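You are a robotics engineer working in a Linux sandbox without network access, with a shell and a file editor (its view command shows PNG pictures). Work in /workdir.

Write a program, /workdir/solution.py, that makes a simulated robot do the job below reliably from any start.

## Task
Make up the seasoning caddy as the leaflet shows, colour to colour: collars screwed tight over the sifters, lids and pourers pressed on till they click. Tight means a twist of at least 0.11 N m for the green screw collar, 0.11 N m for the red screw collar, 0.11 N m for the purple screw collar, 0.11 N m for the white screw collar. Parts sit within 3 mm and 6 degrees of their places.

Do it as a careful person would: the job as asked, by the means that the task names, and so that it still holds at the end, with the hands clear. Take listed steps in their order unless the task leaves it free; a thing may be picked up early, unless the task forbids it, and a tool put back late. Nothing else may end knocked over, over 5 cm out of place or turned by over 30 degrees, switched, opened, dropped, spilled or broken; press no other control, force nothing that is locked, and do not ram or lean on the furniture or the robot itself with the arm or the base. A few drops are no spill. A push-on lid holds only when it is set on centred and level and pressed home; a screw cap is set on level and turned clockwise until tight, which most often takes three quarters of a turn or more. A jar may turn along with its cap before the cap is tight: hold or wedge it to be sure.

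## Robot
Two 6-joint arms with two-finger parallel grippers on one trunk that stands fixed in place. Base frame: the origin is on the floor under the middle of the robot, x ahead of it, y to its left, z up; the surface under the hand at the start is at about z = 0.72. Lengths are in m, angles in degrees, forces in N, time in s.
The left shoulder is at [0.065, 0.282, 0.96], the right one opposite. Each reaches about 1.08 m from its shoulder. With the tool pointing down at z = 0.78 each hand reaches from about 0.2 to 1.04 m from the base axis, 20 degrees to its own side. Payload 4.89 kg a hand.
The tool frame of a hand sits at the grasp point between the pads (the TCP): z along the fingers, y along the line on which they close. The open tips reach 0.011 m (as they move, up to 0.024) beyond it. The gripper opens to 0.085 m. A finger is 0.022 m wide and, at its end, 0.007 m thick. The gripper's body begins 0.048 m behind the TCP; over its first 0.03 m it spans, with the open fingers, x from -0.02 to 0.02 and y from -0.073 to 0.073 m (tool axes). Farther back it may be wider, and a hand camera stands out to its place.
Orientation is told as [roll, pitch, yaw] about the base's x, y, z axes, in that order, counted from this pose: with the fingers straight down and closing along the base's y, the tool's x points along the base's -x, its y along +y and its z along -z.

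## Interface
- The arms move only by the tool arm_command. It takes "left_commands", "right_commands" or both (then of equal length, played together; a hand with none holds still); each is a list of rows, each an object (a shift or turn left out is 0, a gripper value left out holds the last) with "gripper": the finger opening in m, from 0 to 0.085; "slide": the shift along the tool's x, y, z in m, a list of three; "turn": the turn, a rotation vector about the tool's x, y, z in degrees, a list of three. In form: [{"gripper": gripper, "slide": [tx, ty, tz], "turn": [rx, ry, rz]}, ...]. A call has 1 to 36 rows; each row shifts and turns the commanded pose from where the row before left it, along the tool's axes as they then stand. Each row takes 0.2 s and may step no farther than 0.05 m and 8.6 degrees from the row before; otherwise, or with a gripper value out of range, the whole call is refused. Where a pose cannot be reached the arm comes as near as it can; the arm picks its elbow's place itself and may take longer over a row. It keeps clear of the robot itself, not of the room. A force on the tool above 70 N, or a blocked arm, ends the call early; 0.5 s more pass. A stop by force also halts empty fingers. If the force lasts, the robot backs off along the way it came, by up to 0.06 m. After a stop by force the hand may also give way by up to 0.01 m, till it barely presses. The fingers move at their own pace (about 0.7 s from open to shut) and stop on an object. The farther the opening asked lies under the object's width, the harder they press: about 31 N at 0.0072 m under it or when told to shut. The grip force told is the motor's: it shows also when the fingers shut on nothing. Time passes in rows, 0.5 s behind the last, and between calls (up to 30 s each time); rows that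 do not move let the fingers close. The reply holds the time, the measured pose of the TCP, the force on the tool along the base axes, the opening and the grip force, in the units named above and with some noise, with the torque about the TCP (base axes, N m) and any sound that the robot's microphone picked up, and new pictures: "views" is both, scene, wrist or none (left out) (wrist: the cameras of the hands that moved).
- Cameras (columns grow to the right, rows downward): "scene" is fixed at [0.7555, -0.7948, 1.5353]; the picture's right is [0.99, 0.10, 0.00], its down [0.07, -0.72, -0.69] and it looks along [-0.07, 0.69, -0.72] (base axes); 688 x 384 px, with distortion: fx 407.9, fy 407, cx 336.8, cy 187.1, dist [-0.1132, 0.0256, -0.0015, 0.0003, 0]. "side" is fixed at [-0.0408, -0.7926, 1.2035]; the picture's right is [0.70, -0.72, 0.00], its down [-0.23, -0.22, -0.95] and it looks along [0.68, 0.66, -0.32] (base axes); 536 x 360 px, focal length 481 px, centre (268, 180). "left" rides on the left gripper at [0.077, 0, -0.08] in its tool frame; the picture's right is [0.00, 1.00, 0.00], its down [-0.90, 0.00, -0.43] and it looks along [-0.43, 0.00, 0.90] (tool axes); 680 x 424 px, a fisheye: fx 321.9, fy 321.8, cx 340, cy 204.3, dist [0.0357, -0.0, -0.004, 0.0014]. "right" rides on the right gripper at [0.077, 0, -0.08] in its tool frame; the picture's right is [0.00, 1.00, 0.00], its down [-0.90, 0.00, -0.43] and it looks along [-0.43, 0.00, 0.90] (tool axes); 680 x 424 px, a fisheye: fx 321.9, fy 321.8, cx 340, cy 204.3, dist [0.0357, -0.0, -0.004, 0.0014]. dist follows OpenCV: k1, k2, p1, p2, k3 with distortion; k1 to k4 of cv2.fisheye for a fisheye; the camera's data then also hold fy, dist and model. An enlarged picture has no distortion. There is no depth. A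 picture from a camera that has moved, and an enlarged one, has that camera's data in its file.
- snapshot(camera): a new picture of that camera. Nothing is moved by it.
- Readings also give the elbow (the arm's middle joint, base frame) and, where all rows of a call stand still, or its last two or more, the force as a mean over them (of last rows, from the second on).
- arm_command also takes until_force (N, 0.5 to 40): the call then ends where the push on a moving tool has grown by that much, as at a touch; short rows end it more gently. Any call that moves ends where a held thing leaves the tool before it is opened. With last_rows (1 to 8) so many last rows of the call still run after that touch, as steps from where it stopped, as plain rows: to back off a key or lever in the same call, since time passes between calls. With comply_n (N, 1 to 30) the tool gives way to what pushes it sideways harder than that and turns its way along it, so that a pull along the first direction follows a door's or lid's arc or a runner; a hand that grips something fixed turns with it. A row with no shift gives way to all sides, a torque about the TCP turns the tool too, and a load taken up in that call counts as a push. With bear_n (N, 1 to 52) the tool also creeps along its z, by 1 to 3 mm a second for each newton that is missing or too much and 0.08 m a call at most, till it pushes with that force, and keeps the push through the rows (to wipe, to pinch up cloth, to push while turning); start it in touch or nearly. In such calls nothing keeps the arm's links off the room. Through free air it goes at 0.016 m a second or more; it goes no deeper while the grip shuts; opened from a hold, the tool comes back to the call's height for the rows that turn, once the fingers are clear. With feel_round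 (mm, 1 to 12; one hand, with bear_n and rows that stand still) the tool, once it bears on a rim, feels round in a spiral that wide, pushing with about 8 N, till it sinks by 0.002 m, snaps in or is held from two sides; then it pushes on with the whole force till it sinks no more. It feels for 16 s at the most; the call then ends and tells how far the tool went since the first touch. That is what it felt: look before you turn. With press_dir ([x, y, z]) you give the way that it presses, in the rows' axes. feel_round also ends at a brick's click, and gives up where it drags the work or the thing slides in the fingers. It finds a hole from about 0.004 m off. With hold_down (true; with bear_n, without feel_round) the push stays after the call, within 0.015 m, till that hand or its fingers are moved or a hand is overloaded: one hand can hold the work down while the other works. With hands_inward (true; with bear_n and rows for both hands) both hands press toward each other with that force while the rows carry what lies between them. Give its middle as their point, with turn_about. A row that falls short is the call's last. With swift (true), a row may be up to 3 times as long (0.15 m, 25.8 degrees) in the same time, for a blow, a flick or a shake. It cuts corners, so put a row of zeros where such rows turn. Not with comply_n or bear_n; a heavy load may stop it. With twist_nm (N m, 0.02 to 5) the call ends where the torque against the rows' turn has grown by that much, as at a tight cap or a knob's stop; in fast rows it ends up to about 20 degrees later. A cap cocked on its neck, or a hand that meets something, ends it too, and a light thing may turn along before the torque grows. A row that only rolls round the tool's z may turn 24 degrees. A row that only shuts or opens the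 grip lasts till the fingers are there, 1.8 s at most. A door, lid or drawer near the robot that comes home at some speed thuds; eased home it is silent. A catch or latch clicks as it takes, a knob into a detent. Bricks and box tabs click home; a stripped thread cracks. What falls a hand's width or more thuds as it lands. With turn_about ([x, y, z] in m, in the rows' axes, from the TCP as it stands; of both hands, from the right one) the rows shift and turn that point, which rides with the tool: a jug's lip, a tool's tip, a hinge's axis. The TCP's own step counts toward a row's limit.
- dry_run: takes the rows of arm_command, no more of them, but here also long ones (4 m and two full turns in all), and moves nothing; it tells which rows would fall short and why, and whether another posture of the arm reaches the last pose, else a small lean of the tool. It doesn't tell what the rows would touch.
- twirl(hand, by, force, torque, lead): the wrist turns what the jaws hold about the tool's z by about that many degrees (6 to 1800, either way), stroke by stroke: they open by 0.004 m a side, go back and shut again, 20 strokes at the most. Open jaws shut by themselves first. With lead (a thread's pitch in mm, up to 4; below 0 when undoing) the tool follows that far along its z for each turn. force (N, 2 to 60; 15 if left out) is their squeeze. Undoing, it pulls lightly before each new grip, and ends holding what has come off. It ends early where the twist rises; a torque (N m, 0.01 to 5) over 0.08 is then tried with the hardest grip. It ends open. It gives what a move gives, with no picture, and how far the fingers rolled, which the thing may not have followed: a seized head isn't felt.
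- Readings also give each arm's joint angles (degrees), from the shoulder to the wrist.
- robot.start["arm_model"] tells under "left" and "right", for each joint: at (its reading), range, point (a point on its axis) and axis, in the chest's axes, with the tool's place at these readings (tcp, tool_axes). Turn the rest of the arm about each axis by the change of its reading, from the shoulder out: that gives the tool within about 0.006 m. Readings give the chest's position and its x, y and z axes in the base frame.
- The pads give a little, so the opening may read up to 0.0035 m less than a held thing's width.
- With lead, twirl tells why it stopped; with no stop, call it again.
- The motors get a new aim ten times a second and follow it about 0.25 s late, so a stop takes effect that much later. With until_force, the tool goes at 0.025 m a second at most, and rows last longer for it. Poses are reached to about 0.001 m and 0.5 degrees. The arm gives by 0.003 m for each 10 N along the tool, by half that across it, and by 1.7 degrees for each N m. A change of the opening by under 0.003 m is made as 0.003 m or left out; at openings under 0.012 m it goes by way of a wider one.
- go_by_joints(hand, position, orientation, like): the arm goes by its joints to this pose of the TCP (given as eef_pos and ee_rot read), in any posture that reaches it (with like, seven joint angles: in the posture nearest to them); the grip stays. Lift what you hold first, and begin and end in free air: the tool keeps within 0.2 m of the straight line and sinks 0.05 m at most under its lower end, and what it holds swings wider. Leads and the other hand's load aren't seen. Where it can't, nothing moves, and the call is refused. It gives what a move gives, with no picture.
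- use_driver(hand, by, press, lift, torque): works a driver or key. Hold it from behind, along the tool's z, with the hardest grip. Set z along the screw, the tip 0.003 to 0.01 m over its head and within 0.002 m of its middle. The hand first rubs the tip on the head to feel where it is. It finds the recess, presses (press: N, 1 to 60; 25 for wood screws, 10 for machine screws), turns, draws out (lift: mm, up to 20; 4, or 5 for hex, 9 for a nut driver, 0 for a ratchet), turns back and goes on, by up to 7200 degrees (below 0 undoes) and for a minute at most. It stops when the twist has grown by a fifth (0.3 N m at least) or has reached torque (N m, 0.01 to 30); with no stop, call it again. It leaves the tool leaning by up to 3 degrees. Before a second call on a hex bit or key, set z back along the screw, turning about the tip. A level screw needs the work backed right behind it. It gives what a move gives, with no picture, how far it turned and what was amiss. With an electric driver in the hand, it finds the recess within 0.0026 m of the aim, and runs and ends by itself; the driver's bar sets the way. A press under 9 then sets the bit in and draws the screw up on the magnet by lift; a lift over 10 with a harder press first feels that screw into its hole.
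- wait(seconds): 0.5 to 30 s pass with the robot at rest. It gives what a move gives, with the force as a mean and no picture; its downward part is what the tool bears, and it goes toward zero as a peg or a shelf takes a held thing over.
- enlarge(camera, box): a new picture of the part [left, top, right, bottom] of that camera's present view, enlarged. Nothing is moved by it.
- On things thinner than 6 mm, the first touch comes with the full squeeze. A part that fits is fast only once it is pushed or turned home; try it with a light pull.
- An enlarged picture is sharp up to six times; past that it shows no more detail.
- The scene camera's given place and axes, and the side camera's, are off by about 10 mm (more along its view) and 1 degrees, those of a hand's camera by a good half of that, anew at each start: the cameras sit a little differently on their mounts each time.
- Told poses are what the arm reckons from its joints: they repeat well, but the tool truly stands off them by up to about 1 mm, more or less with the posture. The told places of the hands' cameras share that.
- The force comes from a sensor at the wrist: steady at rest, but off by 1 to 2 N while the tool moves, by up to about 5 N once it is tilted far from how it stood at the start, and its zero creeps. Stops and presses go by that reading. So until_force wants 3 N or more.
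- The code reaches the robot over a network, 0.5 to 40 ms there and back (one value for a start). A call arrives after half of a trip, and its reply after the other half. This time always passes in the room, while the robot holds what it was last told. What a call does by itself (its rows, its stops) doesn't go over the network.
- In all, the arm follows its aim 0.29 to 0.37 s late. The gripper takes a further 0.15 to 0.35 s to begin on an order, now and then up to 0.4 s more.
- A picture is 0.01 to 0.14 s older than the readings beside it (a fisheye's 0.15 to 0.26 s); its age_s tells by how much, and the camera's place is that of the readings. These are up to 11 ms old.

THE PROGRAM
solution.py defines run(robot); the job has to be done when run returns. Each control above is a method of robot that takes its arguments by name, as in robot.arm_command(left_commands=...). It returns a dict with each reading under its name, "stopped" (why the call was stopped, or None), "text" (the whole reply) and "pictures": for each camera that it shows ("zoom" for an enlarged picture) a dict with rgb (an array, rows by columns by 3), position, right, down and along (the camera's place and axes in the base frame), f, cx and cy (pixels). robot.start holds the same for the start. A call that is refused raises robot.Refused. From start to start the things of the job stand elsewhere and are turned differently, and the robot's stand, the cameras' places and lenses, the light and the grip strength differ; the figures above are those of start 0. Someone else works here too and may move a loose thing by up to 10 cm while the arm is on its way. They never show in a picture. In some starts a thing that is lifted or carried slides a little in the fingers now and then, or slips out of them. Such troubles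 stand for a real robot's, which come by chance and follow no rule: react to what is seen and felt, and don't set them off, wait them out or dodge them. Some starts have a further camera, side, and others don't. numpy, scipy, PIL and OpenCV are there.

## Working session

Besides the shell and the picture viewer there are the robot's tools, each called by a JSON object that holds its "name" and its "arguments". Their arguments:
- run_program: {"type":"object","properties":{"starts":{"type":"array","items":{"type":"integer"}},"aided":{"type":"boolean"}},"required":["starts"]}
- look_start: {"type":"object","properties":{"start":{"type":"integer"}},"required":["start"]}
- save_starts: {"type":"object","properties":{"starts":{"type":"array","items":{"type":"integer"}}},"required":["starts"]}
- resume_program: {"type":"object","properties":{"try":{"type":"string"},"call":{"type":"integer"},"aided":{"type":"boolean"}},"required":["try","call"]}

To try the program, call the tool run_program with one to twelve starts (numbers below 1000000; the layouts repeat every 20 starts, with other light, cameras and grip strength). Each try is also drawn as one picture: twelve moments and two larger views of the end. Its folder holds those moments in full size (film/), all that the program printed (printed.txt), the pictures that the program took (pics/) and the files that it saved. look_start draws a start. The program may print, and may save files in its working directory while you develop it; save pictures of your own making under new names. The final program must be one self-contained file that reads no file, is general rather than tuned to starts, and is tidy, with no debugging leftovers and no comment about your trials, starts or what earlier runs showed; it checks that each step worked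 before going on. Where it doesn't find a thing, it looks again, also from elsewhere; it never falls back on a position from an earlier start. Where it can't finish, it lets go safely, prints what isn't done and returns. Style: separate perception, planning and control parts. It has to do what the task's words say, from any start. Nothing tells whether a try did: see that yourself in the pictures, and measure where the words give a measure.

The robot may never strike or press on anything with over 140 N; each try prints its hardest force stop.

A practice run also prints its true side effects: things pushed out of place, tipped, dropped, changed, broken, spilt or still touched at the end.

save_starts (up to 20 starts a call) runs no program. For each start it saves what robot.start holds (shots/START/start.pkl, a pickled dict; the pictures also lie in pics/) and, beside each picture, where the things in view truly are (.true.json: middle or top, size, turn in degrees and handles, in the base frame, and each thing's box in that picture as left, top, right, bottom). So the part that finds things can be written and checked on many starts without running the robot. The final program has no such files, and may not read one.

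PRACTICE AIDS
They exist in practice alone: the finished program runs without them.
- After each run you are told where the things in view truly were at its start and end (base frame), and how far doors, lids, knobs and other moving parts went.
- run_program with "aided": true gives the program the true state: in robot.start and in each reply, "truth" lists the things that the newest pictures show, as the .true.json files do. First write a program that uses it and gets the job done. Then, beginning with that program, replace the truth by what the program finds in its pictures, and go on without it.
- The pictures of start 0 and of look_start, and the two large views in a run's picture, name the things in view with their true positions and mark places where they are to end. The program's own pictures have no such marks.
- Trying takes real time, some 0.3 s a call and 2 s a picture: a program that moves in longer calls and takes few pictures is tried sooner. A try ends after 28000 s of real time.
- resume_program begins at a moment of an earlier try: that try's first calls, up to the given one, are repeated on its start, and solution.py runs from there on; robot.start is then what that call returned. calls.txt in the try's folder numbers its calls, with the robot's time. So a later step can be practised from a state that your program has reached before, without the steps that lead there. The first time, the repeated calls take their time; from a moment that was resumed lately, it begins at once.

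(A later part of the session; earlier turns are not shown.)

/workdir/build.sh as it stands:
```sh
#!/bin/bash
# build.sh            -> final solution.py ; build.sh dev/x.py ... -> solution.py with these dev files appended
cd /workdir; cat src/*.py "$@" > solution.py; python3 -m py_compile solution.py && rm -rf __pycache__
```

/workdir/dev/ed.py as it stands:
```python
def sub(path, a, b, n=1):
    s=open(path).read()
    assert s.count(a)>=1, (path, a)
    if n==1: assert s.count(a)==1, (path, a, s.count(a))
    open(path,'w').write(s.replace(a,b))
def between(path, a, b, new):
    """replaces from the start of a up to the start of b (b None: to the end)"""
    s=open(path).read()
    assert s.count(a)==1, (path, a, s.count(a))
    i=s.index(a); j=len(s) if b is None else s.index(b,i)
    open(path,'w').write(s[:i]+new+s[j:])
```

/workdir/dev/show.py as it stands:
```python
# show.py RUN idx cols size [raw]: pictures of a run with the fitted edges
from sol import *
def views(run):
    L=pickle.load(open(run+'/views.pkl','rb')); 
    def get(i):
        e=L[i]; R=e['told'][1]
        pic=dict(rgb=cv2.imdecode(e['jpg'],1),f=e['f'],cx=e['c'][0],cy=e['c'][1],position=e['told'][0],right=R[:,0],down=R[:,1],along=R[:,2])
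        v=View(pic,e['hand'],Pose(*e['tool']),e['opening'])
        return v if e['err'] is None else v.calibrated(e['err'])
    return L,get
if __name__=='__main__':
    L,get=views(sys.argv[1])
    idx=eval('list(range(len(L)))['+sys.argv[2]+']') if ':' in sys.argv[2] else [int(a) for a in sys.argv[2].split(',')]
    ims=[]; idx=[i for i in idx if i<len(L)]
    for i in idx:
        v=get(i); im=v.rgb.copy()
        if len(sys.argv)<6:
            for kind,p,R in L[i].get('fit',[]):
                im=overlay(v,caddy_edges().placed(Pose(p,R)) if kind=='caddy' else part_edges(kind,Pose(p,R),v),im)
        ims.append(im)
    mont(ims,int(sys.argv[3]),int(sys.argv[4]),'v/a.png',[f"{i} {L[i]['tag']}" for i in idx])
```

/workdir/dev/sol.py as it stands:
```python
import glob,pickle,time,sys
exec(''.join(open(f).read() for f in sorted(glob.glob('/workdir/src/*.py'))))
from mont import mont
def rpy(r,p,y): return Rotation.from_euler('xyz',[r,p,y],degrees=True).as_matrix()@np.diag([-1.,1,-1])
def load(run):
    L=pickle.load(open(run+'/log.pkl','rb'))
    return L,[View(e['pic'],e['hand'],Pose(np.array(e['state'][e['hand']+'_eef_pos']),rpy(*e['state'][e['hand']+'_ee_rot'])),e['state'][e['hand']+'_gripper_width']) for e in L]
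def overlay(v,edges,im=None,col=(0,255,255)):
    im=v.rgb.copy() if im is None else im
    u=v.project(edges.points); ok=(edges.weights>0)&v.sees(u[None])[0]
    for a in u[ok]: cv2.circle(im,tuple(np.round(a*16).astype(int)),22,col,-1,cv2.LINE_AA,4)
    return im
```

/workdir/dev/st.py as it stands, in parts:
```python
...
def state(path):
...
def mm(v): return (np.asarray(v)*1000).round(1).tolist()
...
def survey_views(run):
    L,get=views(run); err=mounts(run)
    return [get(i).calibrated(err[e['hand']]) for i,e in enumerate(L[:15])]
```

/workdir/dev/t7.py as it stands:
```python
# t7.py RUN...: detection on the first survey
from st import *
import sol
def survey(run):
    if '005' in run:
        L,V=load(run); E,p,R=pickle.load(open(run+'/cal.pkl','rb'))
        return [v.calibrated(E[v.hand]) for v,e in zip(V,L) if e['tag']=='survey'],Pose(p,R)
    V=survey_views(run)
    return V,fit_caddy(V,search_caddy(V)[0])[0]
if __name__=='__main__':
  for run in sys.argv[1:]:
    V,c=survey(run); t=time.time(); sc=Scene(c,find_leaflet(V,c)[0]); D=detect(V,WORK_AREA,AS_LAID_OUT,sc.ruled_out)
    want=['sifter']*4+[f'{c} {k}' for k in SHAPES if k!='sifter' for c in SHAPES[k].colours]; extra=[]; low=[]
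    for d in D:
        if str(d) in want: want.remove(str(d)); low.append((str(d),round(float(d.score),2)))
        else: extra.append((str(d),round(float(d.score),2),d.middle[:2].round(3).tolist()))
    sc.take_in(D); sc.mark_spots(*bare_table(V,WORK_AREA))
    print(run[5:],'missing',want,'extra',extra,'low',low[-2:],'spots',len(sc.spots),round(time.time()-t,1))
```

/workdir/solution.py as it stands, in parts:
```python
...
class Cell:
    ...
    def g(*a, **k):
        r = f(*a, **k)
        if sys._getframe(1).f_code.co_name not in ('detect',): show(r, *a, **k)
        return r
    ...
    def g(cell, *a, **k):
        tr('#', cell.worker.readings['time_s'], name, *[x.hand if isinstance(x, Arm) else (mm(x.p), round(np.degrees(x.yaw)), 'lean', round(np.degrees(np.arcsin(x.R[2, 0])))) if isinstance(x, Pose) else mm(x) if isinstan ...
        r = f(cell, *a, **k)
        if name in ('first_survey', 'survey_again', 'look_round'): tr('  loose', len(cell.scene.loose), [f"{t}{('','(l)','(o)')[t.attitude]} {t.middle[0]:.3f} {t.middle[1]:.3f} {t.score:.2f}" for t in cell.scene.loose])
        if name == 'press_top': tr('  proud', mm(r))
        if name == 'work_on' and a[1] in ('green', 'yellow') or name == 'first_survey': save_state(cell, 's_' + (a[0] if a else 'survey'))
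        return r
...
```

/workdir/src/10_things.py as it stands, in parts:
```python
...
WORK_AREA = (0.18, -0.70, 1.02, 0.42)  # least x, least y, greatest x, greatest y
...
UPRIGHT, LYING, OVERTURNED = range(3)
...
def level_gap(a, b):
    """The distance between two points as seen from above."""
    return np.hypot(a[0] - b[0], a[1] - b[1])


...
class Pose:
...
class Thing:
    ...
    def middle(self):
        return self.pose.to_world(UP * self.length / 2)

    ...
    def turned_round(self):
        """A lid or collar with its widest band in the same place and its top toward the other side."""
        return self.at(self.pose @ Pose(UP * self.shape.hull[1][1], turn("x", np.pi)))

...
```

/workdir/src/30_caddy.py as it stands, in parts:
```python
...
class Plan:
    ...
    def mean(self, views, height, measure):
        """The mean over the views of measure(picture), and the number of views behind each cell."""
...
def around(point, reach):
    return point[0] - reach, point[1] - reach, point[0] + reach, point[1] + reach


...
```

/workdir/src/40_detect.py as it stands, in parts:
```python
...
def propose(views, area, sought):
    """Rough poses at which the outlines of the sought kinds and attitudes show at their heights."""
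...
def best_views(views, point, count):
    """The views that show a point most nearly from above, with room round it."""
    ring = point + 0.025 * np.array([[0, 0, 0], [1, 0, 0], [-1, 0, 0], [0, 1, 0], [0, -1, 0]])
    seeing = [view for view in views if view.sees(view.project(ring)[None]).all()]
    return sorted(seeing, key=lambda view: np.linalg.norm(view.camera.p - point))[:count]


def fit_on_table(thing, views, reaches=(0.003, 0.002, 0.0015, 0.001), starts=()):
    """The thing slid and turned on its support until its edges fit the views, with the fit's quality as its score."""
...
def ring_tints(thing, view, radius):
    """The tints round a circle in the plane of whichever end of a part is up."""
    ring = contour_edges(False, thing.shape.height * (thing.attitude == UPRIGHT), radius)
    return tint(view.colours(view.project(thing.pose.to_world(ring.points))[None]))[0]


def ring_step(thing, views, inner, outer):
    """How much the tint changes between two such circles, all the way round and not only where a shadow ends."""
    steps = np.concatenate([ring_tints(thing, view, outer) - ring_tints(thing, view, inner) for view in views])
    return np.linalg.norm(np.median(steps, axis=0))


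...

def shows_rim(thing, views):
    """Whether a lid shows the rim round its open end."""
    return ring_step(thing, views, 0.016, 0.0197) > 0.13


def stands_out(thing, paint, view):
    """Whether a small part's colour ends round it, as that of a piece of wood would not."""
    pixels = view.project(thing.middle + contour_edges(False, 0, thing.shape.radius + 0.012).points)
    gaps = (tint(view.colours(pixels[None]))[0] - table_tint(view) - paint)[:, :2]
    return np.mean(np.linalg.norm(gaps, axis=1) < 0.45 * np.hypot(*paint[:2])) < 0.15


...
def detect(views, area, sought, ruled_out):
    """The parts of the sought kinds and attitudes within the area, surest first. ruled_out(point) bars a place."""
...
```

```bash
cd /workdir && export PYTHONPATH=$PYTHONPATH:dev && cat > dev/t15.py <<'E'
from st import *
rs=np.array([4,8,12,14,15,16,17,18,19,20,21,23])/1000
def prof(f,S):
    T=np.array([np.concatenate([ring_tints(f,v,r)-ring_tints(f,v,.004).mean(0) for v in S]) for r in rs])
    return np.median(T,1)[:,2].round(2), np.median(np.linalg.norm(T,axis=2),1).round(2)
print(rs*1000)
def ov(run,idx,p,err=False):
    L,get=views('runs/'+run); V=[get(i) for i in idx]
    G=[g for g in propose(V,around(p,.1),[('lid',OVERTURNED)])]
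    best=max((fit_on_table(g,best_views(V,g.middle,5)) for g in G if best_views(V,g.middle,5) and level_gap(g.middle,p)<.03),key=lambda t:t.score)
    S=best_views(V,best.middle,5); a,b=prof(best,S); print(run,mm(best.middle),round(best.score,2),len(S),'\n  ',a,'\n  ',b)
    u=fit_on_table(best.turned_round(),S); print('   as upright',round(u.score,2), round(ring_step(u,S,.016,.0195),2),'ov',round(ring_step(best,S,.016,.0195),2))
ov('024_start12',range(48,51),(.42,-.092)); ov('024_start17',range(41,44),(.383,.138))
L,get=views('runs/023_start20'); print([(i,e['tag']) for i,e in enumerate(L)][168:174],len(L))
V=[get(i) for i in range(169,len(L))]
D=detect(V,WORK_AREA,[('lid',OVERTURNED),('lid',UPRIGHT)],lambda p:False); print([(str(d),d.attitude,d.middle.round(3),d.score) for d in D])
d=[d for d in D if d.colour=='green' and d.attitude==2][0]
ov('023_start20',range(169,len(L)),d.middle[:2])
for run in sorted(glob.glob('runs/023_*'))[:3]:
    sc,_=state(run+'/s_survey.pkl'); V=survey_views(run)
    for t in sc.loose:
        if t.kind=='lid':
            S=best_views(V,t.middle,5); f=fit_on_table(t,S); a,b=prof(f,S); o=fit_on_table(f.turned_round(),S); print(t,round(f.score,2),'as ov',round(o.score,2),'\n  ',a,'\n  ',b)
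E
python3 dev/t15.py
```

```text
[ 4.  8. 12. 14. 15. 16. 17. 18. 19. 20. 21. 23.]
024_start12 [420.0, -91.8, 725.5] 0.58 3 
   [ 0.   -0.02 -0.11 -0.21 -0.28 -0.33 -0.34 -0.24 -0.06  0.02 -0.08 -0.65] 
   [0.01 0.02 0.11 0.21 0.28 0.33 0.34 0.24 0.06 0.03 0.08 0.65]
   as upright 0.49 0.2 ov 0.32
024_start17 [382.8, 138.2, 725.5] 0.76 3 
   [ 0.   -0.01 -0.08 -0.16 -0.22 -0.29 -0.31 -0.22 -0.07  0.06 -0.05 -0.74] 
   [0.01 0.01 0.08 0.16 0.22 0.29 0.31 0.22 0.07 0.07 0.06 0.74]
   as upright 0.46 0.25 ov 0.31
[(168, 'seen_in_hand'), (169, 'views_round'), (170, 'views_round'), (171, 'views_round'), (172, 'tour'), (173, 'tour')] 201
[('green lid', 2, array([0.435, 0.077, 0.725]), np.float64(1.2150335227665185))]
023_start20 [434.6, 76.6, 725.5] 0.64 5 
   [-0.   -0.02 -0.09 -0.17 -0.21 -0.25 -0.25 -0.23 -0.08  0.09  0.14  0.08] 
   [0.02 0.04 0.11 0.19 0.23 0.26 0.26 0.24 0.13 0.11 0.18 0.39]
   as upright 0.52 0.23 ov 0.32
purple lid 0.76 as ov 0.42 
   [-0.   -0.    0.   -0.   -0.    0.   -0.   -0.01 -0.01 -0.05 -0.09 -0.12] 
   [0.01 0.02 0.02 0.02 0.02 0.03 0.03 0.04 0.08 0.15 0.26 0.47]
green lid 0.61 as ov 0.42 
   [ 0.   -0.   -0.   -0.   -0.   -0.    0.    0.01  0.01  0.01  0.01  0.04] 
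   [0.01 0.02 0.02 0.03 0.03 0.03 0.03 0.05 0.09 0.16 0.26 0.49]
white lid 0.56 as ov 0.47 
   [ 0.   -0.   -0.   -0.   -0.   -0.   -0.   -0.01 -0.04 -0.11 -0.26 -0.63] 
   [0.01 0.01 0.01 0.01 0.01 0.01 0.02 0.03 0.05 0.11 0.26 0.63]
red lid 0.69 as ov 0.45 
   [-0.    0.01 -0.   -0.    0.    0.01  0.02  0.03  0.03  0.02  0.   -0.01] 
   [0.03 0.06 0.07 0.08 0.08 0.08 0.09 0.14 0.24 0.38 0.58 0.95]
purple lid 0.76 as ov 0.44 
   [-0.   -0.   -0.01 -0.01 -0.01 -0.01 -0.01 -0.02 -0.03 -0.07 -0.11 -0.11] 
   [0.01 0.02 0.03 0.03 0.04 0.04 0.05 0.06 0.1  0.18 0.3  0.49]
red lid 0.79 as ov 0.38 
   [ 0.   -0.   -0.01 -0.01 -0.01 -0.   -0.    0.01  0.   -0.    0.    0.09] 
   [0.02 0.03 0.04 0.05 0.05 0.05 0.06 0.08 0.14 0.26 0.48 0.98]
green lid 0.67 as ov 0.39 
   [-0.    0.    0.   -0.   -0.    0.    0.01  0.01  0.01 -0.   -0.    0.07] 
   [0.01 0.02 0.03 0.03 0.03 0.03 0.04 0.06 0.11 0.19 0.32 0.57]
white lid 0.58 as ov 0.45 
   [-0.   -0.   -0.   -0.   -0.   -0.   -0.   -0.02 -0.06 -0.14 -0.27 -0.58] 
   [0.   0.   0.01 0.01 0.01 0.01 0.01 0.02 0.06 0.14 0.27 0.58]
purple lid 0.8 as ov 0.46 
   [-0.    0.    0.    0.   -0.   -0.   -0.   -0.01 -0.03 -0.07 -0.13 -0.14] 
   [0.01 0.02 0.02 0.02 0.03 0.03 0.04 0.06 0.09 0.18 0.31 0.5 ]
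red lid 0.74 as ov 0.37 
   [ 0.   -0.   -0.   -0.   -0.    0.    0.01  0.01  0.01  0.02  0.03  0.11] 
   [0.02 0.02 0.03 0.03 0.03 0.04 0.05 0.07 0.15 0.3  0.53 1.03]
green lid 0.78 as ov 0.44 
   [ 0.    0.    0.01  0.01  0.01  0.01  0.01  0.02  0.01 -0.01 -0.04  0.  ] 
   [0.01 0.02 0.02 0.02 0.02 0.03 0.03 0.05 0.09 0.17 0.29 0.53]
white lid 0.62 as ov 0.31 
   [ 0.   -0.   -0.   -0.   -0.   -0.   -0.01 -0.01 -0.04 -0.12 -0.28 -0.68] 
   [0.   0.01 0.01 0.01 0.01 0.01 0.01 0.01 0.04 0.12 0.28 0.68]
```

```bash
cd /workdir && export PYTHONPATH=$PYTHONPATH:dev && cat > /tmp/p.py <<'E'
from ed import *
between('src/40_detect.py','def shows_rim(','def stands_out','''def looks_hollow(thing, views):
    """Whether a lid darkens toward its wall, as it does when it lies open end up."""
    return ring_step(thing, views, 0.011, 0.0165) > 0.12


''')
sub('src/40_detect.py','shows_rim(','looks_hollow(',2)
E
python3 /tmp/p.py; cat > dev/t15.py <<'E'
from st import *
U=[];O=[]
for run in sorted(glob.glob('runs/023_*')+glob.glob('runs/024_*')):
    L,get=views(run); out=[]
    for i,e in enumerate(L):
        for kind,p,R in e.get('fit',[])[-1:]:
            if kind=='lid' and e['tag']=='confirm':
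                t=Thing(kind,'white',Pose(p,R)); v=get(i)
                if t.attitude==LYING: continue
                f=fit_on_table(t,[v],(0.002, 0.0015, 0.001, 0.0007, 0.0005))
                if f.score<.45: continue
                if t.attitude==OVERTURNED:
                    g=fit_on_table(t.turned_round(),[v],(0.003,0.002, 0.0015, 0.001, 0.0007, 0.0005)); O.append([ring_step(g,[v],r,.0165) for r in (.004,.008,.011,.013)])
                else: U.append([ring_step(f,[v],r,.0165) for r in (.004,.008,.011,.013)])
print(np.percentile(U,(50,90,100),axis=0).round(2)); print(np.round(O,2))
E
python3 dev/t15.py
```

```text
[[0.06 0.04 0.03 0.02]
 [0.22 0.15 0.09 0.05]
 [0.31 0.23 0.14 0.08]]
[[0.36 0.33 0.26 0.19]
 [0.22 0.2  0.17 0.16]
 [0.3  0.31 0.19 0.13]
 [0.3  0.26 0.23 0.17]]
```

```bash
cd /workdir && export PYTHONPATH=$PYTHONPATH:dev && cat > /tmp/p.py <<'E'
from ed import *
between('src/40_detect.py','def looks_hollow(','def stands_out','''def looks_hollow(thing, views):
    """Whether a lid shows a dark ring between its middle and its rim, as it does when it lies open end up."""
    return min(ring_step(thing, views, 0.011, 0.0165), ring_step(thing, views, 0.0165, 0.0197)) > 0.12


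''')
E
python3 /tmp/p.py; (python3 -u dev/t7.py runs/023_* runs/024_* > /tmp/t7a.txt 2>&1 &) ; python3 -u dev/t7.py runs/022_* runs/005_* > /tmp/t7b.txt 2>&1; sleep 20; cat /tmp/t7a.txt /tmp/t7b.txt
```

```text
023_start20 missing [] extra [] low [('yellow pourer', 0.97), ('brown cruet', 0.88)] spots 51 16.6
023_start21 missing [] extra [] low [('brown pourer', 1.02), ('brown cruet', 0.94)] spots 50 13.7
023_start22 missing ['brown pourer'] extra [] low [('yellow pourer', 1.0), ('brown cruet', 0.94)] spots 64 14.4
023_start23 missing [] extra [] low [('yellow pourer', 1.02), ('brown pourer', 0.98)] spots 126 15.1
023_start24 missing [] extra [] low [('yellow pourer', 1.01), ('purple collar', 0.93)] spots 43 15.0
023_start25 missing [] extra [] low [('white collar', 1.08), ('brown pourer', 0.98)] spots 43 18.6
023_start26 missing [] extra [] low [('yellow pourer', 1.0), ('brown pourer', 0.92)] spots 30 16.0
023_start27 missing [] extra [] low [('yellow pourer', 1.03), ('brown pourer', 0.94)] spots 31 15.2
023_start28 missing [] extra [] low [('yellow pourer', 0.98), ('brown pourer', 0.95)] spots 79 15.6
023_start29 missing [] extra [] low [('brown cruet', 1.01), ('brown pourer', 0.95)] spots 35 18.9
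023_start30 missing [] extra [] low [('brown cruet', 1.06), ('brown pourer', 0.9)] spots 118 14.9
023_start31 missing [] extra [] low [('brown pourer', 0.95), ('brown cruet', 0.94)] spots 51 17.9
024_start12 missing [] extra [] low [('yellow pourer', 1.07), ('brown pourer', 0.92)] spots 111 13.2
024_start13 missing [] extra [] low [('brown pourer', 0.95), ('purple collar', 0.93)] spots 36 14.5
024_start14 missing [] extra [] low [('brown pourer', 1.07), ('yellow pourer', 1.01)] spots 104 13.1
024_start15 missing [] extra [] low [('brown pourer', 0.96), ('purple collar', 0.95)] spots 99 14.4
024_start17 missing [] extra [] low [('brown pourer', 1.08), ('yellow pourer', 0.92)] spots 53 13.4
022_start0 missing [] extra [] low [('yellow pourer', 1.03), ('brown pourer', 0.9)] spots 34 16.1
022_start11 missing [] extra [] low [('brown cruet', 1.0), ('brown pourer', 0.77)] spots 49 17.2
022_start13 missing [] extra [] low [('yellow pourer', 0.96), ('purple collar', 0.93)] spots 38 17.5
022_start16 missing [] extra [] low [('brown cruet', 0.98), ('brown pourer', 0.93)] spots 39 17.8
022_start2 missing ['brown pourer'] extra [] low [('green collar', 1.05), ('brown cruet', 1.0)] spots 54 15.9
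022_start5 missing [] extra [] low [('yellow pourer', 1.14), ('brown pourer', 1.0)] spots 47 16.0
022_start7 missing [] extra [] low [('brown pourer', 0.98), ('yellow pourer', 0.96)] spots 41 13.6
022_start9 missing [] extra [] low [('brown cruet', 1.0), ('brown pourer', 0.89)] spots 67 19.4
005_start0 missing [] extra [] low [('brown cruet', 1.07), ('brown pourer', 0.81)] spots 34 13.4
005_start1 missing [] extra [] low [('white collar', 0.93), ('brown cruet', 0.88)] spots 33 14.0
005_start2 missing ['brown pourer'] extra [] low [('yellow pourer', 1.03), ('brown cruet', 0.95)] spots 59 14.0
005_start3 missing [] extra [] low [('brown cruet', 1.13), ('brown pourer', 1.01)] spots 134 12.2
005_start4 missing [] extra [] low [('brown pourer', 1.03), ('yellow pourer', 0.94)] spots 36 11.6
005_start5 missing [] extra [] low [('brown pourer', 1.09), ('yellow pourer', 0.86)] spots 51 14.3
005_start6 missing [] extra [] low [('yellow pourer', 1.07), ('brown cruet', 1.06)] spots 45 14.1
005_start7 missing ['sifter', 'purple jar', 'white collar', 'green lid'] extra [] low [('purple collar', 0.87), ('red collar', 0.78)] spots 34 16.1
005_start8 missing [] extra [] low [('yellow pourer', 1.06), ('brown pourer', 0.84)] spots 88 16.4
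005_start9 missing [] extra [] low [('yellow pourer', 0.98), ('brown pourer', 0.72)] spots 86 14.2
```

```bash
cd /workdir && ./build.sh dev/hook.py && rm -rf old/src_c && cp -r src old/src_c
```

```text
(no output)
```

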